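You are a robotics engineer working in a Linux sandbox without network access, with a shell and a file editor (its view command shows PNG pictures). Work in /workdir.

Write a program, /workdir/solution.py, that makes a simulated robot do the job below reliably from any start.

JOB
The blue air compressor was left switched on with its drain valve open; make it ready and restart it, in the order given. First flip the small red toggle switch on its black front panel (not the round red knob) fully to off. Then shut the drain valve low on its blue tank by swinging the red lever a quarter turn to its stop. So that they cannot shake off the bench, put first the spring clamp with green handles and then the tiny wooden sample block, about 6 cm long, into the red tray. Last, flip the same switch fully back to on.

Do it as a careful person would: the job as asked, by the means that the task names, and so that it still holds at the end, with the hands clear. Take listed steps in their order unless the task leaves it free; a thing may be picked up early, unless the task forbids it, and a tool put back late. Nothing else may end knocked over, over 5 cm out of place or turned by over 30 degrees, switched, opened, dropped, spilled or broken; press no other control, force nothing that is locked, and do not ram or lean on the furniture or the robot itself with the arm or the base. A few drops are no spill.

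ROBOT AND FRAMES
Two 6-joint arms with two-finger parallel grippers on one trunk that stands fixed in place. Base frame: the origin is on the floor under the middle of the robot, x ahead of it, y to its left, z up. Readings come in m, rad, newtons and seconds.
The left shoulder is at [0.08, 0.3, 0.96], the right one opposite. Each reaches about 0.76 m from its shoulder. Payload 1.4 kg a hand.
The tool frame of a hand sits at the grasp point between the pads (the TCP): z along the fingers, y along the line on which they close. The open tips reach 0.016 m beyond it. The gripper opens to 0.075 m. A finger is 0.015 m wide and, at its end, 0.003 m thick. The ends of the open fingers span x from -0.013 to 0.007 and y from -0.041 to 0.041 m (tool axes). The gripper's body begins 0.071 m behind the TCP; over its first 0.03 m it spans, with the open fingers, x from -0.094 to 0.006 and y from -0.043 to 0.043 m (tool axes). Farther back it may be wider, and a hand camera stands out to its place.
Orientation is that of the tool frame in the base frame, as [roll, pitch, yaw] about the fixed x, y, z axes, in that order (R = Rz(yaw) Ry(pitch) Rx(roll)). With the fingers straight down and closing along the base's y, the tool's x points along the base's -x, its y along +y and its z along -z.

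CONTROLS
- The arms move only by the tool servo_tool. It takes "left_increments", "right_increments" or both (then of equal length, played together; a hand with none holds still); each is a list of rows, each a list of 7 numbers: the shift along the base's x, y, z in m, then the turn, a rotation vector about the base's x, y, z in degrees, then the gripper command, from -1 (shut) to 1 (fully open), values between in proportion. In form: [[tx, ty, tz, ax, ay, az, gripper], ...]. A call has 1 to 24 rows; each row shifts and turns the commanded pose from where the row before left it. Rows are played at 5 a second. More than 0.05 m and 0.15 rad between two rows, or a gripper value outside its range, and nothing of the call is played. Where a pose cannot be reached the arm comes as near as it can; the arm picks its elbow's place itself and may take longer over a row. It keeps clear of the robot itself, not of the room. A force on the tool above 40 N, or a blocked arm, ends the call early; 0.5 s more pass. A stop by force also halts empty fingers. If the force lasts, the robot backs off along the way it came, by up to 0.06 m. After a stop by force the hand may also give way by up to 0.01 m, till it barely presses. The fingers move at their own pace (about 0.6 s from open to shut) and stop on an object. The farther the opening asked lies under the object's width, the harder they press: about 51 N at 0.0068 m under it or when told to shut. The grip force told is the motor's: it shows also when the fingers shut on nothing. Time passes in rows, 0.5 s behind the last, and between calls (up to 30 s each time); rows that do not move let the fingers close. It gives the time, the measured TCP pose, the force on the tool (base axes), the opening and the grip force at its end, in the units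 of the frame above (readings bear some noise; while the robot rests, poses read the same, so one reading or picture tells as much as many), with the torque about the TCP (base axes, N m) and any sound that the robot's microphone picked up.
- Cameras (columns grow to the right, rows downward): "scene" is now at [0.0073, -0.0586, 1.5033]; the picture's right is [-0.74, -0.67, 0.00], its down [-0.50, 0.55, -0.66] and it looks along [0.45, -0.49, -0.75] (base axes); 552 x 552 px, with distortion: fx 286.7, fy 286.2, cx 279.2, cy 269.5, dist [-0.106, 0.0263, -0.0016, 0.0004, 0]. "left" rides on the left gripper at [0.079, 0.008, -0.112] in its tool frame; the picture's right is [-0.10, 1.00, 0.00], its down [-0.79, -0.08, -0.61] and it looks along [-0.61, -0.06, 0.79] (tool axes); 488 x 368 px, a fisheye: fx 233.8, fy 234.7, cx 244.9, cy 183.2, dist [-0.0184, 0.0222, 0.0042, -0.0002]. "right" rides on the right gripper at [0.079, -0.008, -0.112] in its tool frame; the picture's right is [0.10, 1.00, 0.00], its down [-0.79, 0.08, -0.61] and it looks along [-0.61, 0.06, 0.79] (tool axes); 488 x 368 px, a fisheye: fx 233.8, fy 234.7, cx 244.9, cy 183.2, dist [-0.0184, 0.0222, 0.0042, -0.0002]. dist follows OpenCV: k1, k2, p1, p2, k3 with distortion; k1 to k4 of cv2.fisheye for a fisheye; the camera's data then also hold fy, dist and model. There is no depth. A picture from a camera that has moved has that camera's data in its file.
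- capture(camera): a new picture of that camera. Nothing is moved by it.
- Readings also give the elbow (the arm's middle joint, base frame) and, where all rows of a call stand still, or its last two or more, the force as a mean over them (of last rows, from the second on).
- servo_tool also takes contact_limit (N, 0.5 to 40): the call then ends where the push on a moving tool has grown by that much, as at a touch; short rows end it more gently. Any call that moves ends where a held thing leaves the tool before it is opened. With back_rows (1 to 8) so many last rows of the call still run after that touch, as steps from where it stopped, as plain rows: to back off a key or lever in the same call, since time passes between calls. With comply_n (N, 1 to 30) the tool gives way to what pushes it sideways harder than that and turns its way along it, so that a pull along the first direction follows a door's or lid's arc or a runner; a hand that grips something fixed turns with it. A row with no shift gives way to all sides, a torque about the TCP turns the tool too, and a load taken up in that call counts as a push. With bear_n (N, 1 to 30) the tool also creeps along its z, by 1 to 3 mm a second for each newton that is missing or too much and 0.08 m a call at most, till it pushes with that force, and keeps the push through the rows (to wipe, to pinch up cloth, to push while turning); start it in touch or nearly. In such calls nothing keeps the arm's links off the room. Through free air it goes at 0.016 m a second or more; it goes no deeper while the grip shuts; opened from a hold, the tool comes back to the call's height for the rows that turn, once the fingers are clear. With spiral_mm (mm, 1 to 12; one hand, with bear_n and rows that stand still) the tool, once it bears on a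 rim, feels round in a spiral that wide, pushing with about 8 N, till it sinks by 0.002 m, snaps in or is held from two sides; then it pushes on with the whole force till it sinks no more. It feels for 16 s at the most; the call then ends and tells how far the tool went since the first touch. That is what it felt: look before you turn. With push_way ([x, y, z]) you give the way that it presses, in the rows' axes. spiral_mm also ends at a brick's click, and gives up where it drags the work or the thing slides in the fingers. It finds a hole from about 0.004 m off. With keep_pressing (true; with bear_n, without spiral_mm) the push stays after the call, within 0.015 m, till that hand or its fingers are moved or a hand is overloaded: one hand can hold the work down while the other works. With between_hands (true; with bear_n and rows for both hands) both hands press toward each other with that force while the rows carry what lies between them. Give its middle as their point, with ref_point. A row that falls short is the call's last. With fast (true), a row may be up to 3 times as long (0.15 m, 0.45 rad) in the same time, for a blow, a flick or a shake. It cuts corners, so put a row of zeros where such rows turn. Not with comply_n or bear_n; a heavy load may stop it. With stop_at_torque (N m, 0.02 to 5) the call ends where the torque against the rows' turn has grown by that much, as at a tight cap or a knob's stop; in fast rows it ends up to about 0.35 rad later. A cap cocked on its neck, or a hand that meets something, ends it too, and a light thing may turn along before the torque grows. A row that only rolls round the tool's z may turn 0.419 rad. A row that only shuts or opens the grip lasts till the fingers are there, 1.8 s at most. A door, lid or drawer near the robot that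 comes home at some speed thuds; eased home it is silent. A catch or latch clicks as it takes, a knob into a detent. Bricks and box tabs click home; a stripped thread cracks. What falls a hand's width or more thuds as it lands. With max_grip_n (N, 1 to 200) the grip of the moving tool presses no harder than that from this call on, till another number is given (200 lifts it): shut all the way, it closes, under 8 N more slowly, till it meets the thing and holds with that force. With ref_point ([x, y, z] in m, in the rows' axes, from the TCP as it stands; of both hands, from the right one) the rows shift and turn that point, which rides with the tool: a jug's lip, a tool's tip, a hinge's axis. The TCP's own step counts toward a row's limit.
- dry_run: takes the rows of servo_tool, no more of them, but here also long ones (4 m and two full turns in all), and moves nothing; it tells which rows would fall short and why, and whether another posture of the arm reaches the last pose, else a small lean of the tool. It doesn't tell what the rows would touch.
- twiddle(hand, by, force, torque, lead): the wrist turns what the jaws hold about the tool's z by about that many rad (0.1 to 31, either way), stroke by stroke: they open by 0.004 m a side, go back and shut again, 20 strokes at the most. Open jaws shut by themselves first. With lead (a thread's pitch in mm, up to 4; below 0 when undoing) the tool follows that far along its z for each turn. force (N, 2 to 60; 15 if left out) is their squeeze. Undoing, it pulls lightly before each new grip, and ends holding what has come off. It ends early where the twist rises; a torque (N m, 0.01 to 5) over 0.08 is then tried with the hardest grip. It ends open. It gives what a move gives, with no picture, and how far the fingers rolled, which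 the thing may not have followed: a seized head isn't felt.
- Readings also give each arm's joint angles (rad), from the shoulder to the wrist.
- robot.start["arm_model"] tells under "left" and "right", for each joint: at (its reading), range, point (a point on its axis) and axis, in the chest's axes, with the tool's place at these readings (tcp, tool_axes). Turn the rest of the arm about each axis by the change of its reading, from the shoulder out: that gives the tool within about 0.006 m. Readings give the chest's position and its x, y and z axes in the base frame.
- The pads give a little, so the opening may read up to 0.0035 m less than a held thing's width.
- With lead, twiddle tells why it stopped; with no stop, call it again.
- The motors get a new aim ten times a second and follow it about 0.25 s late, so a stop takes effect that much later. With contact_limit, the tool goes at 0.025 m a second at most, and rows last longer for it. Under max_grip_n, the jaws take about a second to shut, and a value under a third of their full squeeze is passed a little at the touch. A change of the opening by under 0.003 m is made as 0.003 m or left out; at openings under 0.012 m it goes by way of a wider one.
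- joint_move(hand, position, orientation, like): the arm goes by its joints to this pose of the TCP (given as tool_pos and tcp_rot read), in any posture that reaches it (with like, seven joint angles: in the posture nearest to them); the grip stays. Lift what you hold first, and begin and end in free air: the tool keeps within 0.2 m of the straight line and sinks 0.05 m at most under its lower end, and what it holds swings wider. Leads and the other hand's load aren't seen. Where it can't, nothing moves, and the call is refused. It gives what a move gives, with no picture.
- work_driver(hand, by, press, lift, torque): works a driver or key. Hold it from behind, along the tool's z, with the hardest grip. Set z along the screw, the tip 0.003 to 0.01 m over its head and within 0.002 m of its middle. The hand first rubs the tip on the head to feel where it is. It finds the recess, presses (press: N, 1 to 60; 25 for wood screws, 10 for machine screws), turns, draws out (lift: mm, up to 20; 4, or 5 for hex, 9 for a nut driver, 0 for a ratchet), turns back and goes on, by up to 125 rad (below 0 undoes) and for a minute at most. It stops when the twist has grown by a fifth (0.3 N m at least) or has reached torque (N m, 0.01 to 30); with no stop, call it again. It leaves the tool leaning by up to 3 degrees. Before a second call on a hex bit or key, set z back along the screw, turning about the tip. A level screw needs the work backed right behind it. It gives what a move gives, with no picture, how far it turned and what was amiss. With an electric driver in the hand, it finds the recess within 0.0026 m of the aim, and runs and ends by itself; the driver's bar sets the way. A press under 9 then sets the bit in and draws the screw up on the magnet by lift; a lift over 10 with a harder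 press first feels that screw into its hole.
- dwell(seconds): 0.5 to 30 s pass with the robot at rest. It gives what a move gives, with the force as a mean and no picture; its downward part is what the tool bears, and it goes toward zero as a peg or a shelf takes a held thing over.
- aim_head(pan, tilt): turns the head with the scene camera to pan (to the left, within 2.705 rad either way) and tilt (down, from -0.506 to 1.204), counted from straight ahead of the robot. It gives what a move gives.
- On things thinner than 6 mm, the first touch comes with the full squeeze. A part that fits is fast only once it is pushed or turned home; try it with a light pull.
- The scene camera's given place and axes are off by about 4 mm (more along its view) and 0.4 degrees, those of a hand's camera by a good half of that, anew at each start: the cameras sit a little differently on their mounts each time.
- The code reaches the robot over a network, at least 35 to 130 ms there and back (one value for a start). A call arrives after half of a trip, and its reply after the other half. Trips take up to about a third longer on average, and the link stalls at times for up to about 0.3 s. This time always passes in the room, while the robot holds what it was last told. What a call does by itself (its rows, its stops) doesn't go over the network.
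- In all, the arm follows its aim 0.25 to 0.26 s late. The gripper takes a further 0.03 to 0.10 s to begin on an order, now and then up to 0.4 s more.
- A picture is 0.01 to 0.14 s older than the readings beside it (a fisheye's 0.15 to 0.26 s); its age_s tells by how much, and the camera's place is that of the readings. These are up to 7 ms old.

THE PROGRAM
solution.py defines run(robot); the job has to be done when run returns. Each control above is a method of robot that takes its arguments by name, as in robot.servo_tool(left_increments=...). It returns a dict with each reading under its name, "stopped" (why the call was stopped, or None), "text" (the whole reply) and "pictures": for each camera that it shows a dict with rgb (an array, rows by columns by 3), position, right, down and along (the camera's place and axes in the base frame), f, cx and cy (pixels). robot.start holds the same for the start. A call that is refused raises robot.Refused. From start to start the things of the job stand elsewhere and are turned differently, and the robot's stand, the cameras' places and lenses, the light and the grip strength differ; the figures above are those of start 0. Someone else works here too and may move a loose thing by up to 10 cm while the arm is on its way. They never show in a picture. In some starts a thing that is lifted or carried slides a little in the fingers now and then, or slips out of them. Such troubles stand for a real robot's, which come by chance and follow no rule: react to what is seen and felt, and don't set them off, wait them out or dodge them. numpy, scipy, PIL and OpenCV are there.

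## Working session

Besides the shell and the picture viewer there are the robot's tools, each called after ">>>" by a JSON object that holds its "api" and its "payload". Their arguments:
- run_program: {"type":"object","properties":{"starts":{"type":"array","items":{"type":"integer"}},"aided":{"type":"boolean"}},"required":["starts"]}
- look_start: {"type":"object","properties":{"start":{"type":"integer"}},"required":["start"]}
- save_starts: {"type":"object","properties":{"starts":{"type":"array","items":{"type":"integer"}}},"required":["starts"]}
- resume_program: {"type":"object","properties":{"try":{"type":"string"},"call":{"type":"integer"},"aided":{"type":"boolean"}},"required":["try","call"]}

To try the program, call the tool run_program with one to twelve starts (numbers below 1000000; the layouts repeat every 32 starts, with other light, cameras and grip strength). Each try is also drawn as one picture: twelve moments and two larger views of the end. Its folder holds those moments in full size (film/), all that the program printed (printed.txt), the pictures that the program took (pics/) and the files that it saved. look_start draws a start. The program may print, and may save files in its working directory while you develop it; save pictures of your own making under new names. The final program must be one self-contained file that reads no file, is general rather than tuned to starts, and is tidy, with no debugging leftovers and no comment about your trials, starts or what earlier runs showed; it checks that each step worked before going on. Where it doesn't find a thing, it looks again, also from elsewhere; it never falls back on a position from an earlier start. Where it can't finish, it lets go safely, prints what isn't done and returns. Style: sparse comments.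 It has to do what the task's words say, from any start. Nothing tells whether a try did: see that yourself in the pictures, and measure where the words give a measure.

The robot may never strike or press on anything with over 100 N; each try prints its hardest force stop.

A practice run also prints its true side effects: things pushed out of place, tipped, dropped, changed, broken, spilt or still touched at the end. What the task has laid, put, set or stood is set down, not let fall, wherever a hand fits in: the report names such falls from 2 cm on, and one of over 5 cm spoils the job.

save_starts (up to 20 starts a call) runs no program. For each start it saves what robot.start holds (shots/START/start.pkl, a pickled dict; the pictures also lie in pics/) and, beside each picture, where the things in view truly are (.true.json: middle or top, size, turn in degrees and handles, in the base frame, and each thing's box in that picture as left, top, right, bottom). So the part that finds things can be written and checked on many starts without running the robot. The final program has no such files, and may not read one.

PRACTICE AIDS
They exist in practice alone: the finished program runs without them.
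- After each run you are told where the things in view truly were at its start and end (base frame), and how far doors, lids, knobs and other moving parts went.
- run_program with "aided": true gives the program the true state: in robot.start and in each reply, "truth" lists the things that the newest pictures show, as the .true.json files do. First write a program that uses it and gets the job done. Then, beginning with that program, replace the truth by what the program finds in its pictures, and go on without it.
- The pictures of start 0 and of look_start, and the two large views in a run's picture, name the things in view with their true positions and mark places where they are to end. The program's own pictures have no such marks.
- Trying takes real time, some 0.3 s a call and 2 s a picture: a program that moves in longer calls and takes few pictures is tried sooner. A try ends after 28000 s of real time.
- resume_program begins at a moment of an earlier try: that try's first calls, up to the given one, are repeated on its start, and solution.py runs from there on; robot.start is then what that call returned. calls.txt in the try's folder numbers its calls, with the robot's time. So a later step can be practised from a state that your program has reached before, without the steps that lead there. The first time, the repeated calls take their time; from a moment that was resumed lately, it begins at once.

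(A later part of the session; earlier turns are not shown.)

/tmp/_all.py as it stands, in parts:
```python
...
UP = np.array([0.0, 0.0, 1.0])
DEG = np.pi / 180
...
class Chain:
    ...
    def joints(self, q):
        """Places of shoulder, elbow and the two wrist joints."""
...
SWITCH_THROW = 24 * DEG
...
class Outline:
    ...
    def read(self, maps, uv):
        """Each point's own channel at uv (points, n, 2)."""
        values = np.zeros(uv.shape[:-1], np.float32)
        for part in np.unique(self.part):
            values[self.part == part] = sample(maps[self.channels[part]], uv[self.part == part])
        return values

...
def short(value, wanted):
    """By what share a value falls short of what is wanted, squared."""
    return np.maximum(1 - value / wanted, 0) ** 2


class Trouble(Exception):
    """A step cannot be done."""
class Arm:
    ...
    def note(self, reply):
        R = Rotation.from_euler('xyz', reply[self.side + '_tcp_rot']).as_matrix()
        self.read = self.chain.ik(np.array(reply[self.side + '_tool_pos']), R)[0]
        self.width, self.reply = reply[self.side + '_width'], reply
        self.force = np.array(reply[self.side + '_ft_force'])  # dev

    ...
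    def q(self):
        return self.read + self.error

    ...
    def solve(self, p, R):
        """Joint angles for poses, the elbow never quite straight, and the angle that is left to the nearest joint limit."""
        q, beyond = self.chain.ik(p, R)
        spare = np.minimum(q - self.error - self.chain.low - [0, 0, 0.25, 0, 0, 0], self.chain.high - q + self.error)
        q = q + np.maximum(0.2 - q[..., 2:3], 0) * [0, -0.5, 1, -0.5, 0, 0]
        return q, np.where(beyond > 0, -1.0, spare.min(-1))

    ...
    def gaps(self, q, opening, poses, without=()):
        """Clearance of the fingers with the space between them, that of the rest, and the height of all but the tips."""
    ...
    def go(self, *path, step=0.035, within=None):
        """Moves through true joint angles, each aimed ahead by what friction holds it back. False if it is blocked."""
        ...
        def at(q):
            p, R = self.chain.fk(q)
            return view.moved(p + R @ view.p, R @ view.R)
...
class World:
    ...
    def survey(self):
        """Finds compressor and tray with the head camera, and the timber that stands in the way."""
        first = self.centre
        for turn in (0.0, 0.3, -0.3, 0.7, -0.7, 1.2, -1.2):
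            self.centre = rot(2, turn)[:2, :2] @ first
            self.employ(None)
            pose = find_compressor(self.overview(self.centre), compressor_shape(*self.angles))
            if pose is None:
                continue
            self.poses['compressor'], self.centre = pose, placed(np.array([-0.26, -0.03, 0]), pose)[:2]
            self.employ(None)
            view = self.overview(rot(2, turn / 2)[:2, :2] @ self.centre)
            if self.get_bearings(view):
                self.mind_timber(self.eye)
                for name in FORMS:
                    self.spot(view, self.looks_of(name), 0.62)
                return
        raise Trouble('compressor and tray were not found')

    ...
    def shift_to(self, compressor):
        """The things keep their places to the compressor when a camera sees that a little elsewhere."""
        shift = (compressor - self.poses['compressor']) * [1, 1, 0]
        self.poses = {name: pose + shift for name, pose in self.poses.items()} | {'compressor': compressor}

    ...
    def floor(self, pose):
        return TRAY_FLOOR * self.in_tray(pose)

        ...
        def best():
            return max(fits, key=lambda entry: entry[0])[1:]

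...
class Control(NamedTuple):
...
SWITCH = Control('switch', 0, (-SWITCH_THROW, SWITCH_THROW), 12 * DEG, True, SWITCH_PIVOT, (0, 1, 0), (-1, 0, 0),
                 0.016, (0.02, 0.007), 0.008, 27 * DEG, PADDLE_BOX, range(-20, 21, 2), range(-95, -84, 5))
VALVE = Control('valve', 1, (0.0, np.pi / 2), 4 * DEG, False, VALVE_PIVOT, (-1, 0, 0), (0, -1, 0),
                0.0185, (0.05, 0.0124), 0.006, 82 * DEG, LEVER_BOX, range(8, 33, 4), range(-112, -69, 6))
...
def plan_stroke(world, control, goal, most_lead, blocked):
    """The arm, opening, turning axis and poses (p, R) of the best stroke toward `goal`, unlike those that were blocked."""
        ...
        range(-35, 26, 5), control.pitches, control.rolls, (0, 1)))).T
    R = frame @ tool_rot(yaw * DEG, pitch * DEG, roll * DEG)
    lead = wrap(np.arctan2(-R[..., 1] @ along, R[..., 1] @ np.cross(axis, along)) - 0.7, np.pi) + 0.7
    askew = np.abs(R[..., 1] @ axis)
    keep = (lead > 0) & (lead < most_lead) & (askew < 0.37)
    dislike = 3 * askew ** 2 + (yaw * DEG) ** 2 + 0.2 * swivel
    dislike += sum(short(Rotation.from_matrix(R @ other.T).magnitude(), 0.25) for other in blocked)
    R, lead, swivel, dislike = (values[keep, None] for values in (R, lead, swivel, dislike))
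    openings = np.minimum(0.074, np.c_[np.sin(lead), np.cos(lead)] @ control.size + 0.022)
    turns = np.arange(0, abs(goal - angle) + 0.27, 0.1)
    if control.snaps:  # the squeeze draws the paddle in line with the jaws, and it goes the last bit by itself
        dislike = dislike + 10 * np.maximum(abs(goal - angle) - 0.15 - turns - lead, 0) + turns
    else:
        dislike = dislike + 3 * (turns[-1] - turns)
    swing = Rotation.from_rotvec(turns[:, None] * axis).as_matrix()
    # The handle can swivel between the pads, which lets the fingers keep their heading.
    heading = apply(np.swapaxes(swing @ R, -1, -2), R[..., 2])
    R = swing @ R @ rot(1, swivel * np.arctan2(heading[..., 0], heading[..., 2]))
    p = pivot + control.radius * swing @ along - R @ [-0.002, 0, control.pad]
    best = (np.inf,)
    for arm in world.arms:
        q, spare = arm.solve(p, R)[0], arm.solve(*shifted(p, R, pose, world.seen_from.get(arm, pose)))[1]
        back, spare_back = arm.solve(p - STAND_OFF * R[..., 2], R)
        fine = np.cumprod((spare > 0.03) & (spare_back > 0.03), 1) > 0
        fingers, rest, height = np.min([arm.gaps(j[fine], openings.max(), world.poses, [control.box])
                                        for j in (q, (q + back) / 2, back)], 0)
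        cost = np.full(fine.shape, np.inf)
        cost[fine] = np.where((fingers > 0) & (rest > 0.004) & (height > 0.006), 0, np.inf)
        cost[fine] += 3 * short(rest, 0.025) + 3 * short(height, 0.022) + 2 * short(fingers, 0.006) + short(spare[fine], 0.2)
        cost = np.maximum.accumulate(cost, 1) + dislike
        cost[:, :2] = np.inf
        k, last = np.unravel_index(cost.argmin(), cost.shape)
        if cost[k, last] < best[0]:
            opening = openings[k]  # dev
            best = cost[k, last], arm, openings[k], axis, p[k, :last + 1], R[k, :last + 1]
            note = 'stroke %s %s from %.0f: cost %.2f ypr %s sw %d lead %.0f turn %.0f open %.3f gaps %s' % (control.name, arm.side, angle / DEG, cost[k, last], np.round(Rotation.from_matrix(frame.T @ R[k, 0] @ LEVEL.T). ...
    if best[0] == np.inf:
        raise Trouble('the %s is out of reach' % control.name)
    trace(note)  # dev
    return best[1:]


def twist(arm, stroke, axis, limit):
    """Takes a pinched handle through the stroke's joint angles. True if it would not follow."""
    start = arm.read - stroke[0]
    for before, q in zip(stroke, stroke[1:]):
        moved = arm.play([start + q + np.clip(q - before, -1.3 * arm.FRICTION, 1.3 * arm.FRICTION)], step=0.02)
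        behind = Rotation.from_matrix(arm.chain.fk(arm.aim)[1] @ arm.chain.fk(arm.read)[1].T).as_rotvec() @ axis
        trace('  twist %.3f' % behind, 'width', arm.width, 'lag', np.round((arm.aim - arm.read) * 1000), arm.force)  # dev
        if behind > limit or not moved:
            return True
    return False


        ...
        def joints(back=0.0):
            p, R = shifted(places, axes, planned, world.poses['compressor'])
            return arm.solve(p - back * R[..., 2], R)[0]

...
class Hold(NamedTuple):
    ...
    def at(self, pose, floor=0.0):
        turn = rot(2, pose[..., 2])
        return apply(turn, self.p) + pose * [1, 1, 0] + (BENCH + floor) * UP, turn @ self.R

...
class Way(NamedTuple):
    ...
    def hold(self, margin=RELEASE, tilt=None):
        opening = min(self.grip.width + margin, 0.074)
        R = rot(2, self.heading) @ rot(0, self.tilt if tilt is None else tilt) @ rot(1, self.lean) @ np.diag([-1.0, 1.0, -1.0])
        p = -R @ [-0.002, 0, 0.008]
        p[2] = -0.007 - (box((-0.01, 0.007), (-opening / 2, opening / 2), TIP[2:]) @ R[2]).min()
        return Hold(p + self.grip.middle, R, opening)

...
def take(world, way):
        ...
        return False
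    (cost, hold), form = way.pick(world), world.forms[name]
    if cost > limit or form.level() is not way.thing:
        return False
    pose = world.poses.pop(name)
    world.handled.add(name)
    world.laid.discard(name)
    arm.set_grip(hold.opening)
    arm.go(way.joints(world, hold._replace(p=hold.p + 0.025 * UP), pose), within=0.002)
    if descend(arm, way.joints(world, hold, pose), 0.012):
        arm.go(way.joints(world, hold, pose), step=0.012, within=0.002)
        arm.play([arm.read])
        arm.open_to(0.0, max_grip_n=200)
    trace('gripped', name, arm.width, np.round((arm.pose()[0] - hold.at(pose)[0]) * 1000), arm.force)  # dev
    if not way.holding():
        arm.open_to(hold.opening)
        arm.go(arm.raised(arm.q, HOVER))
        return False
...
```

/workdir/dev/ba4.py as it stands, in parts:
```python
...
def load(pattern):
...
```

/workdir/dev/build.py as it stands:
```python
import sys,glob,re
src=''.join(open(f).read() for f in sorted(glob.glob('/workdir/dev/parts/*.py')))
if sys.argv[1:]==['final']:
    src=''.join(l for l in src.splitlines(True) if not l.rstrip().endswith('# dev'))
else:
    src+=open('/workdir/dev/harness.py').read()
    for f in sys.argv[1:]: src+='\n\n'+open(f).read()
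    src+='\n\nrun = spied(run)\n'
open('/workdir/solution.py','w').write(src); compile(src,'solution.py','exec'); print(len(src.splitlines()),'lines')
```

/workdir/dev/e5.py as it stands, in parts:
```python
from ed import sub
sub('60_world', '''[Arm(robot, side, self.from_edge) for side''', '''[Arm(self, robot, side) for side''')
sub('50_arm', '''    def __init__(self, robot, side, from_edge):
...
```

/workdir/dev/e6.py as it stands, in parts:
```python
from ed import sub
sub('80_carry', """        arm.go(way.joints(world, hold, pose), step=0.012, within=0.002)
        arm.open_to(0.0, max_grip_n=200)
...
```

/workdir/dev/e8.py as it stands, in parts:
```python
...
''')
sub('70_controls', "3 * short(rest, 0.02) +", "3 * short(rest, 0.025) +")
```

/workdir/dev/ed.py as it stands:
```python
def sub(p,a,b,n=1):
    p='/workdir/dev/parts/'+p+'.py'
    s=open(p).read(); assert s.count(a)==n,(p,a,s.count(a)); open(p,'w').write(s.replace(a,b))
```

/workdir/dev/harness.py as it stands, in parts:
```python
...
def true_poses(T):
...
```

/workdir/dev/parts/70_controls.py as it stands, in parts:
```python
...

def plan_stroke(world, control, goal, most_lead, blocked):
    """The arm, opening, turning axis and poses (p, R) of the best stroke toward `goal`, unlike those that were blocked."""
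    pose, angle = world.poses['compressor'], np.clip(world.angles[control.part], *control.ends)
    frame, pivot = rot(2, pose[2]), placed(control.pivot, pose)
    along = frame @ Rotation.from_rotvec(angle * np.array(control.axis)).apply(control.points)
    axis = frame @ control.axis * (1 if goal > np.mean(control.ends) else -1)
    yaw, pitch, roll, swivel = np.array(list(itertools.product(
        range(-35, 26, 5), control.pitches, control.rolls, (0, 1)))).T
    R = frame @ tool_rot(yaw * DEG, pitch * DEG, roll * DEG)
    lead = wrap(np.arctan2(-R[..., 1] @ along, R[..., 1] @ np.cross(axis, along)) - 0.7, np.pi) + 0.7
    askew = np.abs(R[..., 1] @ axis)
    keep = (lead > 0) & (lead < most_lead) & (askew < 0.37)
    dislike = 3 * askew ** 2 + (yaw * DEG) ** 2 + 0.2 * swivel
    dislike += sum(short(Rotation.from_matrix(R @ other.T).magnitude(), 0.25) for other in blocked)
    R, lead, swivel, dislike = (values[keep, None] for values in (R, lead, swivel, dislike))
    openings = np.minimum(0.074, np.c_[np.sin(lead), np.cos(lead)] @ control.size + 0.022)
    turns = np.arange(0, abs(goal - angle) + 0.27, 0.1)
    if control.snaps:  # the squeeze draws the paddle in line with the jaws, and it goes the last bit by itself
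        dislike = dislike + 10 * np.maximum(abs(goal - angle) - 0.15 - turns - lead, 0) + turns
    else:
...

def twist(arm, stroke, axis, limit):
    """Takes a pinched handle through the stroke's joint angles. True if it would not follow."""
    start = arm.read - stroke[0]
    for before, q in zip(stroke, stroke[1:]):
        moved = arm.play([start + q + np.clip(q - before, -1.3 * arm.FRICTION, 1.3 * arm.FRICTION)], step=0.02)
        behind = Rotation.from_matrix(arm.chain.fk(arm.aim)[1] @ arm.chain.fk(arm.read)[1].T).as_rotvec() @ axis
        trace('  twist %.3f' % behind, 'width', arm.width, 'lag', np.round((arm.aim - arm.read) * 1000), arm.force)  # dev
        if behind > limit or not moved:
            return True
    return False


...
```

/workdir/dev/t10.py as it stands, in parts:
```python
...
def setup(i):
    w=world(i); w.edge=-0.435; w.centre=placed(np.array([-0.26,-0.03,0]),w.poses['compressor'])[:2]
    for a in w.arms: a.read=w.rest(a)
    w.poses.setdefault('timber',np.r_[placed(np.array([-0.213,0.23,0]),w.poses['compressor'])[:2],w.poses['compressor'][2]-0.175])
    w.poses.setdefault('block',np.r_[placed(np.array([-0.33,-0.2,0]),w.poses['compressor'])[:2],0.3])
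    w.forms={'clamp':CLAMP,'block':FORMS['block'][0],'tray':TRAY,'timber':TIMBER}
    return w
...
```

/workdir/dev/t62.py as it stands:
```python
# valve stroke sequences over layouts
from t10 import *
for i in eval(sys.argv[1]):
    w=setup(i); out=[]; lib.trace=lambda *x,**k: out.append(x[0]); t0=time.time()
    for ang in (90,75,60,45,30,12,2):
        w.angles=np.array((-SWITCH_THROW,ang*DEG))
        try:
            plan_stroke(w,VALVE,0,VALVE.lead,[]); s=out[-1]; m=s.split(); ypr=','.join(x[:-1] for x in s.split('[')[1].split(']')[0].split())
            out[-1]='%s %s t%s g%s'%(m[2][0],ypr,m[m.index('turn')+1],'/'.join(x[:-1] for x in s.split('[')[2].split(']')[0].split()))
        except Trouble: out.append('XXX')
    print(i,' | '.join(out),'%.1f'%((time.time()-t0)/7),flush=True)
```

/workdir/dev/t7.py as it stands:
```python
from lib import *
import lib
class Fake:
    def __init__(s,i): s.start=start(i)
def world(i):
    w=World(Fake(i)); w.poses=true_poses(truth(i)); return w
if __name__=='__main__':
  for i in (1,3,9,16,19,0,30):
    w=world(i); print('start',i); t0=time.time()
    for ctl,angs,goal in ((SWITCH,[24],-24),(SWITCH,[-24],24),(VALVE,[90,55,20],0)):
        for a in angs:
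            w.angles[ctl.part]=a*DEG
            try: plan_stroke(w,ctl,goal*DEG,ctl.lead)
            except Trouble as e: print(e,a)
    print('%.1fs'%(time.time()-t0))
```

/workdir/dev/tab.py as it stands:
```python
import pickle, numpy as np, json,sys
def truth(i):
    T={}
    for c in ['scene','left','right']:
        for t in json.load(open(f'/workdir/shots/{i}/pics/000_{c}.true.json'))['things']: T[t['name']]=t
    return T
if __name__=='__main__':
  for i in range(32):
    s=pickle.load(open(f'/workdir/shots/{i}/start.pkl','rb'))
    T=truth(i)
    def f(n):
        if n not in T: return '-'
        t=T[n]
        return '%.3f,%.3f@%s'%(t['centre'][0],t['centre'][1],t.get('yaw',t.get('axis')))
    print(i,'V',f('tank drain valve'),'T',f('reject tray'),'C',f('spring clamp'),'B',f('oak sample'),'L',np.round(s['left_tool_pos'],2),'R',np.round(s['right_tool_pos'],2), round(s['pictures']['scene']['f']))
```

```bash
cd /workdir/dev; cp -r parts parts_v27
cat > e10.py <<'E'
from ed import sub
sub('70_controls', "    openings = np.minimum(0.074, np.c_[np.sin(lead), np.cos(lead)] @ control.size + 0.022)\n",
    "    openings = np.minimum(0.074, 0.004 * np.round((np.c_[np.sin(lead), np.cos(lead)] @ control.size + 0.022) / 0.004))\n")
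sub('70_controls', '''        fingers, rest, height = np.min([arm.gaps(j[fine], openings.max(), world.poses, [control.box])
                                        for j in (q, (q + back) / 2, back)], 0)
        cost = np.full(fine.shape, np.inf)
        cost[fine] = np.where((fingers > 0) & (rest > 0.004) & (height > 0.006), 0, np.inf)
        cost[fine] += 3 * short(rest, 0.025) + 3 * short(height, 0.022) + 2 * short(fingers, 0.006) + short(spare[fine], 0.2)
''', '''        cost = np.full(fine.shape, np.inf)
        for opening in np.unique(openings[fine[:, 0]]):
            these = fine & (openings == opening)[:, None]
            fingers, rest, height = np.min([arm.gaps(j[these], opening, world.poses, [control.box])
                                            for j in (q, (q + back) / 2, back)], 0)
            margin = np.min([fingers, rest - 0.004, height - 0.006], 0)
            cost[these] = np.select([margin > 0, margin > -0.004], [0, 10], np.inf) + short(spare[these], 0.2)
            cost[these] += 3 * short(rest, 0.025) + 3 * short(height, 0.022) + 2 * short(fingers, 0.006)
''')
sub('70_controls', '''    for before, q in zip(stroke, stroke[1:]):
''', '''    for count, (before, q) in enumerate(zip(stroke, stroke[1:])):
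        if count > 2 and q[2] < 0.33:  # near full stretch the hand does not keep its course
            break
''')
sub('60_world', '''        first = self.centre
''', '''        first, self.seen_from = self.centre, {}
''')
sub('80_carry', '''    arm.go(way.joints(world, hold._replace(p=hold.p + 0.025 * UP), pose), within=0.002)
''', '''    above, spare = arm.solve(*hold.at(pose, world.floor(pose) + 0.025))
    arm.go(above if spare > 0.06 else way.joints(world, hold, pose, 0.025), within=0.002)
''')
E
python e10.py; cat > t64.py <<'E'
# valve strokes with the compressor (and all else) pushed farther away by argv[2] mm
from t10 import *
for i in eval(sys.argv[1]):
    w=setup(i); out=[]; lib.trace=lambda *x,**k: out.append(x[0]); t0=time.time()
    c=w.poses['compressor']; w.shift_to(c+np.r_[np.cos(c[2]),np.sin(c[2]),0]*float(sys.argv[2])/1000)
    for ang in (90,60,40,21,8):
        w.angles=np.array((-SWITCH_THROW,ang*DEG))
        try:
            plan_stroke(w,VALVE,0,VALVE.lead,[]); s=out[-1]; m=s.split()
            out[-1]='%s c%s t%s g%s'%(m[2][0],m[6][:-1],m[m.index('turn')+1],'/'.join(x[:-1] for x in s.split('[')[2].split(']')[0].split()))
        except Trouble: out.append('XXX')
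    for ang,goal in ((1,-1),(-1,1)):
        w.angles=np.array((ang*SWITCH_THROW,0))
        try:
            plan_stroke(w,SWITCH,goal*SWITCH_THROW,SWITCH.lead,[]); m=out[-1].split(); out[-1]='%s %s'%(m[2][0],m[6][:-1])
        except Trouble: out.append('XXX')
    print(i,' | '.join(out),'%.1f'%((time.time()-t0)/7),flush=True)
E
cat lib.py | head -20; (python t64.py "range(16)" 12 > /tmp/o1 2>&1 &  python t64.py "range(16,32)" 12 > /tmp/o2 2>&1; wait); cat /tmp/o1 /tmp/o2
```

```text
import glob,sys,os,pickle,json,time
_src=''.join(open(f).read() for f in sorted(glob.glob('/workdir/dev/parts/*.py')))
open('/tmp/_all.py','w').write(_src)
exec(compile(_src,'/tmp/_all.py','exec'))
np.set_printoptions(precision=3,suppress=True,linewidth=170)
sys.path.insert(0,'/workdir/dev')
from tab import truth
def start(i): return pickle.load(open(f'/workdir/shots/{i}/start.pkl','rb'))
def loadpic(path):
    pic=json.load(open(path+'.json')); pic['rgb']=cv2.imread(path+'.png')[:,:,::-1].copy(); return pic
def trace(*a,level=1):
    if level<=VERB: print(*a)
VERB=1
def true_poses(T):
    if isinstance(T,list): T={t['name']:t for t in T}
    o={}
    if 'tank drain valve' in T:
        v=T['tank drain valve']; yaw=np.arctan2(-v['axis'][1],-v['axis'][0]); o['compressor']=np.r_[np.array(v['pivot'][:2])+rot(2,yaw)[:2,:2]@[0.005,0.06],yaw]
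    for k,n in (('tray','reject tray'),('block','oak sample'),('timber','newel block')):
        if n in T: o[k]=np.r_[T[n]['centre'][:2],T[n]['yaw']*DEG]
0 r c4.3 t46 g3/14/14 | r c3.2 t46 g3/12/14 | r c2.1 t52 g3/10/9 | r c1.2 t34 g3/14/19 | r c0.7 t23 g5/16/18 | r 1.3 | r 0.9 0.9
1 l c4.3 t46 g3/14/14 | l c3.2 t46 g3/12/14 | l c2.1 t46 g2/15/14 | l c1.2 t34 g3/14/19 | l c0.7 t23 g5/16/18 | l 0.9 | l 0.9 0.9
2 l c4.3 t46 g3/14/14 | l c3.2 t46 g3/12/14 | l c2.1 t52 g3/10/9 | l c1.2 t34 g3/14/19 | l c0.7 t23 g5/16/18 | l 0.9 | l 0.9 0.8
3 l c4.4 t34 g4/15/14 | l c3.3 t34 g3/13/14 | l c2.4 t29 g4/11/13 | l c1.6 t23 g3/20/19 | l c0.8 t23 g5/16/18 | l 0.9 | l 1.3 0.6
4 l c4.3 t46 g3/14/14 | l c3.2 t46 g3/12/14 | l c2.1 t52 g3/10/9 | l c1.2 t34 g3/14/19 | l c0.7 t23 g5/16/18 | l 0.9 | l 0.9 0.9
5 l c4.3 t46 g3/14/14 | l c3.2 t46 g3/12/14 | l c2.1 t52 g3/10/9 | l c1.2 t34 g3/14/19 | l c0.7 t23 g5/16/18 | l 0.9 | l 0.9 0.9
6 l c4.7 t57 g1/15/18 | l c3.4 t29 g3/15/19 | l c2.3 t46 g2/9/18 | l c1.5 t34 g3/13/19 | l c1.0 t23 g4/15/31 | l 0.9 | l 0.9 1.1
7 l c4.3 t46 g3/14/14 | l c3.2 t46 g3/12/14 | l c2.1 t52 g3/10/9 | l c1.2 t34 g3/14/19 | l c0.7 t23 g5/16/18 | l 0.9 | l 0.9 0.9
8 l c4.4 t34 g4/15/14 | l c3.3 t34 g3/13/14 | l c2.4 t29 g4/11/13 | l c1.6 t23 g3/20/19 | l c0.8 t23 g5/16/18 | l 0.9 | l 1.3 0.6
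9 r c4.8 t46 g4/10/14 | r c4.1 t11 g5/14/22 | r c3.3 t17 g5/10/20 | r c2.8 t11 g6/8/18 | r c2.4 t11 g5/9/22 | r 1.4 | r 1.2 0.5
10 r c4.3 t46 g3/14/14 | r c3.2 t46 g3/12/14 | r c2.1 t52 g3/10/9 | r c1.2 t34 g3/14/19 | r c0.7 t23 g5/16/18 | r 1.3 | r 0.9 0.9
11 l c4.3 t46 g3/14/14 | l c3.2 t46 g3/12/14 | l c2.1 t52 g3/10/9 | l c1.2 t34 g3/14/19 | l c0.7 t23 g5/16/18 | l 0.9 | l 0.9 0.9
12 l c4.3 t46 g3/14/14 | l c3.2 t46 g3/12/14 | l c2.1 t52 g3/10/9 | l c1.2 t34 g3/14/19 | l c0.7 t23 g5/16/18 | l 0.9 | l 0.9 1.0
13 r c4.8 t46 g4/10/14 | r c4.1 t11 g5/14/22 | r c3.3 t17 g5/10/20 | r c2.8 t11 g6/8/18 | r c2.4 t11 g5/9/22 | r 1.4 | r 1.2 0.5
14 l c4.4 t34 g4/15/14 | l c3.3 t34 g3/13/14 | l c2.4 t29 g4/11/13 | l c1.6 t23 g3/20/19 | l c0.8 t23 g5/16/18 | l 0.9 | l 1.3 0.6
15 l c4.4 t34 g4/15/14 | l c3.3 t34 g3/13/14 | l c2.4 t29 g4/11/13 | l c1.6 t23 g3/20/19 | l c0.8 t23 g5/16/18 | l 0.9 | l 1.3 0.6
16 r c5.6 t17 g3/15/13 | r c2.8 t34 g7/15/17 | r c1.6 t52 g4/10/14 | r c1.2 t34 g6/11/14 | r c0.6 t23 g5/18/19 | r 0.9 | r 0.9 1.1
17 l c4.3 t46 g3/14/14 | l c3.1 t46 g3/13/14 | l c2.1 t52 g3/10/9 | l c1.2 t34 g3/14/19 | l c0.7 t23 g5/17/18 | l 1.0 | l 0.9 1.1
18 l c4.3 t46 g3/14/14 | l c3.2 t46 g3/12/14 | l c2.1 t52 g3/10/9 | l c1.2 t34 g3/14/19 | l c0.7 t23 g5/16/18 | l 0.9 | l 0.9 1.3
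19 l c4.3 t46 g3/14/14 | l c3.2 t46 g3/12/14 | l c2.2 t40 g3/10/13 | l c1.2 t34 g3/14/19 | l c0.7 t23 g5/16/18 | l 0.9 | l 0.9 1.4
20 l c4.3 t46 g3/14/14 | l c3.2 t46 g3/12/14 | l c2.1 t52 g3/10/9 | l c1.2 t34 g3/14/19 | l c0.7 t23 g5/16/18 | l 0.9 | l 0.9 0.9
21 l c4.3 t46 g3/14/14 | l c3.2 t46 g3/12/14 | l c2.3 t52 g2/12/14 | l c1.2 t34 g3/14/19 | l c1.0 t23 g4/15/31 | l 0.9 | l 0.9 1.4
22 l c4.3 t46 g3/14/14 | l c3.2 t46 g3/12/14 | l c2.1 t52 g3/10/9 | l c1.2 t34 g3/14/19 | l c0.7 t23 g5/16/18 | l 0.9 | l 0.9 0.7
23 r c4.8 t46 g4/10/14 | r c4.1 t11 g5/14/22 | r c3.3 t17 g5/10/20 | r c2.8 t11 g6/8/18 | r c2.3 t11 g5/9/22 | r 1.4 | r 1.2 0.5
24 r c4.8 t46 g4/10/14 | r c4.1 t11 g5/14/22 | r c3.3 t17 g5/10/20 | r c2.8 t11 g6/8/18 | r c2.4 t11 g5/9/22 | r 1.4 | r 1.2 0.5
25 l c4.3 t46 g3/14/14 | l c3.2 t46 g3/12/14 | l c2.1 t52 g3/10/9 | l c1.2 t34 g3/14/19 | l c0.7 t23 g5/16/18 | l 0.9 | l 0.9 0.7
26 l c4.3 t46 g3/14/14 | l c3.2 t46 g3/12/14 | l c2.1 t52 g3/10/9 | l c1.2 t34 g3/14/19 | l c0.7 t23 g5/16/18 | l 0.9 | l 0.9 0.9
27 r c4.9 t46 g4/10/14 | r c4.1 t11 g5/14/22 | r c3.3 t17 g5/10/20 | r c2.8 t11 g6/8/18 | r c2.4 t11 g5/9/22 | r 1.4 | r 1.2 0.5
28 l c4.3 t46 g3/14/14 | l c3.2 t46 g3/12/14 | l c2.1 t52 g3/10/9 | l c1.2 t34 g3/14/19 | l c0.7 t23 g5/16/18 | l 0.9 | l 0.9 0.7
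29 l c4.3 t46 g3/14/14 | l c3.2 t46 g3/12/14 | l c2.2 t40 g3/10/13 | l c1.2 t34 g3/14/19 | l c0.7 t23 g5/16/18 | l 0.9 | l 0.9 0.9
30 l c5.4 t46 g5/7/9 | l c3.6 t34 g5/8/14 | l c2.7 t34 g6/7/14 | l c2.0 t23 g5/11/19 | l c1.4 t17 g6/11/20 | l 0.9 | l 1.3 0.5
31 l c4.6 t46 g4/10/14 | l c3.4 t29 g3/15/19 | l c2.5 t17 g4/15/19 | l c1.7 t17 g4/18/24 | l c1.2 t17 g5/14/26 | l 0.9 | l 1.3 0.6
```

```bash
cd /workdir/dev; (python t64.py "[9,13,23,24,27,31,30,3,16]" 28 > /tmp/o1 2>&1 &  python t64.py "[9,13,23,24,27,31,30,3,16]" 45 > /tmp/o2 2>&1; wait); cat /tmp/o1; echo; cat /tmp/o2
```

```text
9 XXX | r c5.7 t17 g6/4/12 | r c4.8 t17 g4/6/16 | r c14.4 t11 g5/4/12 | r c14.9 t11 g6/3/8 | r 1.4 | r 1.6 0.4
13 XXX | r c5.7 t17 g6/5/12 | r c4.8 t17 g4/6/16 | r c14.4 t11 g5/4/12 | r c14.9 t11 g6/3/8 | r 1.4 | r 1.6 0.4
23 XXX | r c5.7 t17 g6/4/12 | r c4.7 t17 g4/6/16 | r c14.4 t11 g5/4/12 | r c14.9 t11 g6/3/8 | r 1.4 | r 1.6 0.4
24 XXX | r c5.7 t17 g6/4/12 | r c4.8 t17 g4/6/16 | r c14.4 t11 g5/4/12 | r c14.9 t11 g6/3/8 | r 1.4 | r 1.6 0.4
27 XXX | r c5.7 t17 g6/4/12 | r c4.8 t17 g4/6/16 | r c14.4 t11 g5/4/12 | r c14.9 t11 g6/3/8 | r 1.4 | r 1.6 0.4
31 l c5.3 t29 g4/13/14 | l c4.0 t11 g3/20/19 | l c2.8 t11 g4/17/19 | l c2.3 t11 g6/12/19 | l c2.2 t11 g7/9/20 | l 1.1 | l 2.1 0.2
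30 l c6.1 t29 g5/6/9 | l c4.3 t17 g5/10/14 | l c3.1 t17 g6/10/14 | l c2.9 t11 g5/11/19 | l c2.3 t11 g6/10/20 | l 1.1 | l 2.1 0.2
3 l c4.9 t23 g4/22/14 | l c4.0 t23 g6/13/8 | l c2.8 t11 g4/19/19 | l c2.0 t11 g5/18/14 | l c1.6 t11 g6/14/12 | l 1.1 | l 2.1 0.2
16 r c5.6 t17 g3/15/13 | r c2.8 t34 g7/15/17 | r c1.8 t52 g4/10/14 | r c1.3 t34 g6/11/14 | r c0.9 t23 g6/16/20 | r 0.9 | r 0.9 0.9

9 XXX | XXX | XXX | XXX | XXX | r 1.8 | r 2.1 0.2
13 XXX | XXX | XXX | XXX | XXX | r 1.8 | r 2.1 0.2
23 XXX | XXX | XXX | XXX | XXX | r 1.8 | r 2.1 0.2
24 XXX | XXX | XXX | XXX | XXX | r 1.8 | r 2.1 0.2
27 XXX | XXX | XXX | XXX | XXX | r 1.8 | r 2.1 0.2
31 XXX | XXX | XXX | XXX | XXX | r 2.6 | r 3.3 0.0
30 XXX | XXX | XXX | XXX | XXX | r 2.7 | r 3.3 0.0
3 XXX | XXX | XXX | XXX | XXX | r 2.6 | r 3.3 0.0
16 r c5.6 t17 g3/15/13 | r c3.9 t23 g3/16/16 | r c2.3 t17 g4/22/17 | r c1.6 t11 g5/19/20 | r c1.5 t17 g8/12/17 | r 0.9 | r 0.9 0.7
```

```bash
cd /workdir/dev; cat > t65.py <<'E'
# how much farther the compressor may seem before an arm finds no valve stroke
from t10 import *
import inspect,re
src=open('parts/70_controls.py').read(); fn=src[src.index('def plan_stroke'):src.index('def twist')]
def variant(subs):
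    s=fn
    for a,b in subs: assert a in s,a; s=s.replace(a,b)
    g=dict(vars(lib)); out=[]; g['trace']=lambda *x,**k: out.append(x[0]); exec(s,g); return g['plan_stroke'],out,g
V={'base':([],{}),
   'pitch0':([],dict(pitches=range(0,33,4))),
   'roll':([],dict(rolls=range(-124,-57,6))),
   'pad':([],dict(pad=0.0095)),
   'askew':([('askew < 0.37','askew < 0.5'),('range(-35, 26, 5)','range(-45, 46, 5)')],{}),
   'fine':([],dict(pitches=range(4,27,2),rolls=range(-112,-63,3))),
   }
for i in eval(sys.argv[1]):
  w=setup(i); c=w.poses['compressor']; arms=list(w.arms)
  print(i,'shoulders in compressor frame',[np.round((a.chain.base[:2]-c[:2])@rot(2,c[2])[:2,:2],3) for a in arms], arms[0].chain.links, arms[0].chain.offset)
  for key in sys.argv[2:]:
    plan,out,g=variant(V[key][0]); ctl=VALVE._replace(**V[key][1]); res=[]
    for arm in arms:
      for ang in (90,50,21,6):
        lo,hi,txt=-24,40,''
        while hi-lo>2:
            m=(lo+hi)/2; w.arms=[arm]; w.shift_to(c+np.r_[np.cos(c[2]),np.sin(c[2]),0]*m/1000); w.angles=np.array((-SWITCH_THROW,ang*DEG))
            try: plan(w,ctl,0,ctl.lead,[]); lo=m; txt=','.join(x[:-1] for x in out[-1].split('[')[1].split(']')[0].split())
            except Trouble: hi=m
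        res.append('%s%d: %d (%s)'%(arm.side[0],ang,lo,txt))
    w.arms=arms; w.shift_to(c); print(' ',key,' | '.join(res),flush=True)
E
(python t65.py "[24]" base pitch0 roll > /tmp/o1 2>&1 &  python t65.py "[24]" pad askew fine > /tmp/o2 2>&1; wait); cat /tmp/o1 /tmp/o2
```

```text
24 shoulders in compressor frame [array([-0.685,  0.28 ]), array([-0.685, -0.32 ])] [0.02  0.264 0.252 0.074] [0.044 0.    0.166]
  base l90: 20 (-10,8,-106) | l50: 16 (-10,8,-106) | l21: 12 (-15,8,-100) | l6: 10 (-10,8,-94) | r90: 24 (5,12,-100) | r50: 32 (5,8,-76) | r21: 28 (5,12,-70) | r6: 28 (5,12,-70)
  pitch0 l90: 22 (-10,4,-100) | l50: 18 (-10,4,-100) | l21: 12 (-15,8,-100) | l6: 10 (-10,8,-94) | r90: 24 (5,12,-100) | r50: 32 (5,8,-76) | r21: 28 (5,12,-70) | r6: 28 (5,12,-70)
  roll l90: 20 (-10,8,-106) | l50: 16 (-10,8,-106) | l21: 12 (-15,8,-100) | l6: 10 (-10,8,-94) | r90: 24 (5,12,-100) | r50: 34 (10,12,-64) | r21: 28 (5,12,-70) | r6: 28 (5,12,-70)
24 shoulders in compressor frame [array([-0.685,  0.28 ]), array([-0.685, -0.32 ])] [0.02  0.264 0.252 0.074] [0.044 0.    0.166]
  pad l90: 24 (-10,8,-106) | l50: 18 (-10,8,-100) | l21: 16 (-15,8,-100) | l6: 14 (-10,8,-94) | r90: 28 (5,12,-100) | r50: 34 (5,8,-70) | r21: 32 (5,12,-70) | r6: 32 (5,12,-70)
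  askew l90: 20 (-10,8,-106) | l50: 16 (-10,8,-106) | l21: 12 (-15,8,-100) | l6: 10 (-10,8,-94) | r90: 24 (5,12,-100) | r50: 32 (5,8,-76) | r21: 28 (5,12,-70) | r6: 28 (5,12,-70)
  fine l90: 22 (-10,6,-100) | l50: 18 (-10,4,-100) | l21: 14 (-10,6,-97) | l6: 14 (-10,6,-97) | r90: 26 (5,10,-100) | r50: 36 (10,10,-67) | r21: 32 (5,10,-73) | r6: 28 (5,12,-70)
```

```bash
cd /workdir/dev; cat > t66.py <<'E'
# read TCP at valve pinches in the true compressor frame
from t10 import *
w=setup(0); rows=[]
for f in sorted(glob.glob('/workdir/runs/0[12-3]*_start*/log.pkl')):
    run=f.split('/')[3]
    if int(run[:3])<15: continue
    log=pickle.load(open(f,'rb')); T={}; out=[]
    for name,kw,r in log:
        for t in r.get('truth') or []: T.setdefault(t['name'],t)
        if kw.get('max_grip_n')==200 and 'tank drain valve' in T:
            side='left' if 'left_increments' in kw else 'right'; c=true_poses(T)['compressor']
            p=(np.array(r[side+'_tool_pos'])-[*c[:2],BENCH])@rot(2,c[2])*1000
            if p[0]>-50 and p[2]<110 and r[side+'_width']>0.004:
                arm=w.arms[side=='right']; arm.note(r); out.append((side[0],round(p[0]),round(arm.read[2],2)))
    if out: rows.append(np.mean([o[1] for o in out])); print(run[:3],run[9:],int(run[9:])%32,*['%s%d/%.2f'%o for o in out],end=' ; ')
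rows=np.array(rows)+14; print(); print(len(rows),rows.mean(),rows.std(),np.sort(rows).round())
E
python t66.py
```

```text
015 1 1 l-7/1.15 l-10/1.12 l-12/1.12 ; 015 10 10 r-29/1.24 r-33/1.25 ; 015 12 12 l-11/1.45 l-13/1.42 ; 015 25 25 l-23/1.08 l-24/1.05 ; 015 26 26 l-19/1.25 l-22/1.22 ; 015 30 30 l0/0.76 l-2/0.72 ; 015 7 7 l-16/1.47 l-17/1.43 ; 015 9 9 r-4/0.46 r-7/0.36 ; 016 11 11 l6/1.00 l5/0.97 ; 016 20 20 l-13/1.19 l-13/1.15 l-13/1.13 ; 016 22 22 l-26/1.11 l-27/1.08 ; 016 24 24 l-12/0.64 l-12/0.59 l-11/0.49 ; 016 26 26 l-19/1.25 l-19/1.21 ; 016 29 29 l-10/1.17 l-10/1.17 l-12/1.15 ; 016 5 5 l-12/1.19 l-13/1.16 ; 016 6 6 l-5/1.36 l-6/1.33 ; 020 11 11 l7/1.01 l5/0.98 ; 020 13 13 r-13/0.54 r-17/0.48 ; 020 14 14 l-3/0.77 l-5/0.76 ; 020 17 17 l-18/1.54 l-19/1.52 ; 020 19 19 r-16/0.57 l-19/1.19 ; 020 2 2 l-21/1.06 l-21/1.02 ; 020 26 26 l-20/1.25 l-19/1.21 ; 020 4 4 l-20/1.18 l-20/1.15 ; 023 18 18 l-14/1.36 l-16/1.33 ; 023 2 2 l-21/1.08 l-21/1.02 ; 023 21 21 r-11/0.65 l-24/1.21 ; 023 26 26 l-20/1.25 l-19/1.22 ; 023 37 5 l-13/1.17 l-16/1.14 ; 023 38 6 l-5/1.38 l-7/1.35 ; 023 52 20 l-15/1.20 l-16/1.15 ; 023 61 29 l-9/1.17 l-9/1.12 l-10/1.11 ; 024 37 5 l-14/1.18 l-14/1.13 ; 024 38 6 l-4/1.36 l-7/1.35 ; 024 41 9 r-7/0.49 l-11/0.57 ; 024 45 13 l-6/0.53 l-6/0.48 r-14/0.48 ; 024 48 16 r-10/0.70 r-12/0.54 l-15/0.73 ; 024 55 23 r-4/0.30 l-21/0.68 ; 024 56 24 l-11/0.61 l-9/0.61 l-10/0.61 l-8/0.45 ; 024 59 27 r-3/0.36 r-1/0.36 r-4/0.40 ; 027 38 6 l-4/1.37 l-7/1.35 ; 027 42 10 r-20/1.27 r-22/1.13 ; 027 45 13 l-6/0.53 l-8/0.48 ; 027 56 24 l-10/0.61 l-10/0.59 l-9/0.61 l-10/0.55 ; 027 58 26 l-18/1.24 l-21/1.22 ; 027 62 30 l-7/0.75 l-8/0.70 ; 027 77 13 r-17/0.47 l-6/0.33 ; 027 87 23 r-5/0.28 l-14/0.62 l-13/0.49 ; 028 105 9 r2/0.39 l-8/0.52 ; 028 109 13 r-12/0.53 r-16/0.44 ; 028 112 16 r-14/0.55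 r-14/0.65 ; 028 126 30 l-4/0.74 l-4/0.70 ; 028 42 10 r-23/1.21 r-21/1.20 ; 028 56 24 l-11/0.59 l-11/0.62 l-10/0.50 ; 028 62 30 l-8/0.77 l-10/0.69 l-11/0.61 ; 028 87 23 l-14/0.63 l-15/0.65 l-17/0.56 ; 029 128 0 r-16/1.17 r-15/1.17 ; 029 129 1 l-7/1.14 l-7/1.14 l-8/1.12 ; 029 133 5 l-13/1.19 l-15/1.18 l-14/1.12 ; 029 134 6 l-9/1.39 l-11/1.38 ; 029 138 10 r-26/1.23 r-27/1.24 ; 029 139 11 l7/1.03 l2/0.99 ; 029 140 12 l-15/1.45 l-19/1.44 ; 029 145 17 l-19/1.53 l-19/1.52 ; 029 148 20 l-18/1.23 l-18/1.18 ; 029 154 26 l-18/1.24 l-19/1.21 ; 029 157 29 l-10/1.19 l-15/1.16 ; 030 130 2 l-21/1.05 l-22/1.00 ; 030 131 3 l-20/0.93 l-21/0.88 ; 030 132 4 l-23/1.18 l-23/1.15 ; 030 134 6 l-7/1.36 l-13/1.33 ; 030 135 7 l-12/1.44 l-13/1.41 ; 030 136 8 l7/0.63 l4/0.59 ; 030 139 11 l7/0.99 l4/0.94 ; 030 144 16 r-12/0.71 r-15/0.74 r-13/0.76 ; 030 152 24 l-9/0.59 l-8/0.54 l-7/0.53 ; 030 158 30 l-6/0.78 l-6/0.65 l-5/0.65 ; 
77 1.566017316017316 7.69391377012722 [-17. -12. -12. -10.  -9.  -8.  -8.  -7.  -7.  -7.  -6.  -6.  -6.  -6.  -6.  -6.  -5.  -5.  -4.  -4.  -4.  -4.  -4.  -3.  -2.  -2.  -2.  -1.  -1.  -1.  -0.   0.   0.
   0.   0.   1.   1.   2.   2.   2.   2.   2.   2.   2.   2.   3.   3.   3.   4.   4.   4.   4.   4.   4.   5.   5.   5.   6.   6.   7.   7.   8.   8.   8.   8.   8.
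   8.  10.  10.  11.  11.  13.  18.  20.  20.  20.  20.]
```

```bash
cd /workdir/dev; cat > e11.py <<'E'
from ed import sub
sub('70_controls', '''    if best[0] == np.inf:
        raise Trouble('the %s is out of reach' % control.name)
''', '''    if best[0] == np.inf and control.pad < 0.01:  # the very tips of the fingers reach a little farther
        return plan_stroke(world, control._replace(pad=0.01), goal, most_lead, blocked)
    if best[0] == np.inf:
        raise Trouble('the %s is out of reach' % control.name)
''')
sub('70_controls', "LEVER_BOX, range(8, 33, 4), range(-112, -69, 6))", "LEVER_BOX, (6, 8, 10, 12, *range(16, 33, 4)), range(-112, -69, 6))")
sub('70_controls', "    pitches: range\n", "    pitches: tuple\n")
sub('70_controls', "    rolls: range\n", "    rolls: tuple\n")
E
python e11.py; (python t64.py "[0,1,3,6,9,16,21,24,30,31]" 0 > /tmp/o1 2>&1 &  python t64.py "[9,24,31,30,3,16]" 28 > /tmp/o2 2>&1; wait); cat /tmp/o1; echo; cat /tmp/o2; python t62.py "[0,24]"; python build.py
```

```text
0 r c4.3 t46 g3/14/14 | r c3.2 t46 g3/12/14 | r c2.1 t52 g3/10/9 | r c1.2 t34 g3/14/19 | r c0.7 t23 g5/16/18 | r 1.3 | r 0.9 1.5
1 l c4.3 t46 g3/14/14 | l c3.2 t46 g3/12/14 | l c2.1 t46 g2/15/14 | l c1.2 t34 g3/14/19 | l c0.7 t23 g5/16/18 | l 0.9 | l 0.9 1.3
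3 l c4.3 t46 g3/14/14 | l c3.3 t34 g3/13/14 | l c2.2 t46 g4/9/9 | l c1.2 t29 g3/18/19 | l c0.7 t23 g5/16/18 | l 0.9 | l 1.0 1.3
6 l c4.7 t57 g1/15/18 | l c3.4 t29 g3/15/19 | l c2.3 t46 g2/9/18 | l c1.5 t34 g3/13/19 | l c1.0 t23 g4/15/31 | l 0.9 | l 0.9 1.6
9 r c4.5 t40 g4/13/14 | r c3.4 t34 g4/10/14 | r c2.6 t34 g5/9/13 | r c1.9 t29 g5/9/23 | r c1.5 t23 g6/10/24 | l 1.1 | r 1.0 1.0
16 r c5.6 t17 g3/15/13 | r c2.7 t34 g6/19/14 | r c1.4 t52 g5/11/11 | r c1.2 t34 g6/11/14 | l c0.6 t23 g5/18/19 | r 0.9 | r 0.9 1.7
21 l c4.3 t46 g3/14/14 | l c3.2 t46 g3/12/14 | l c2.3 t52 g2/12/14 | l c1.2 t34 g3/14/19 | l c1.0 t23 g4/15/31 | l 0.9 | l 0.9 2.0
24 r c4.5 t40 g4/13/14 | r c3.4 t34 g4/10/14 | r c2.6 t34 g5/9/13 | r c1.9 t29 g5/9/23 | r c1.5 t23 g6/10/24 | l 1.1 | r 1.0 1.0
30 l c5.0 t52 g4/7/12 | l c3.4 t40 g5/9/14 | l c2.2 t40 g4/9/16 | l c1.5 t34 g5/10/19 | l c1.4 t23 g6/9/20 | l 0.9 | l 1.0 1.2
31 l c4.5 t46 g4/10/14 | l c3.3 t40 g4/11/14 | l c2.5 t17 g4/15/19 | l c1.3 t34 g3/14/19 | l c1.1 t17 g4/19/31 | l 0.9 | l 1.0 1.2

9 r c20.0 t52 g8/3/7 | r c5.3 t11 g5/8/20 | r c4.7 t11 g5/8/13 | r c14.4 t11 g5/4/12 | r c14.9 t11 g6/3/8 | r 1.4 | r 1.6 0.6
24 r c20.0 t52 g8/3/7 | r c5.3 t11 g5/8/20 | r c4.7 t11 g5/8/13 | r c14.4 t11 g5/4/12 | r c14.9 t11 g6/3/8 | r 1.4 | r 1.6 0.6
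31 l c5.3 t29 g4/13/14 | l c3.9 t17 g5/15/16 | l c2.8 t11 g4/17/19 | l c2.3 t11 g6/12/19 | l c2.2 t11 g7/9/20 | l 1.1 | l 2.1 0.4
30 l c6.1 t29 g5/6/9 | l c4.3 t23 g6/9/11 | l c3.1 t17 g6/10/14 | l c2.7 t11 g6/11/17 | l c2.3 t11 g6/10/20 | l 1.1 | l 2.1 0.4
3 l c4.8 t29 g5/15/12 | l c3.7 t23 g5/17/11 | l c2.8 t11 g5/15/16 | l c2.0 t11 g5/18/14 | l c1.6 t11 g6/14/12 | l 1.1 | l 2.1 0.4
16 r c5.6 t17 g3/15/13 | r c2.7 t34 g6/19/14 | r c1.5 t52 g5/12/8 | r c1.3 t34 g6/11/14 | r c0.9 t23 g6/16/20 | r 0.9 | r 0.9 1.3
0 r -10,12,-100 t46 g3/14/14 | r -10,12,-100 t40 g3/14/13 | r -15,12,-100 t46 g3/12/14 | r -15,12,-100 t40 g3/12/12 | r -15,16,-106 t40 g3/16/15 | r -15,16,-100 t23 g5/18/19 | r -15,20,-94 t17 g4/20/31 1.5
24 r 0,12,-100 t40 g4/13/14 | r -5,12,-100 t40 g4/9/13 | r -5,12,-100 t34 g4/10/14 | r -5,12,-100 t34 g5/9/14 | l -15,12,-100 t17 g4/17/14 | l -15,12,-100 t11 g6/15/13 | r -5,16,-88 t11 g6/10/25 1.1
1749 lines
```

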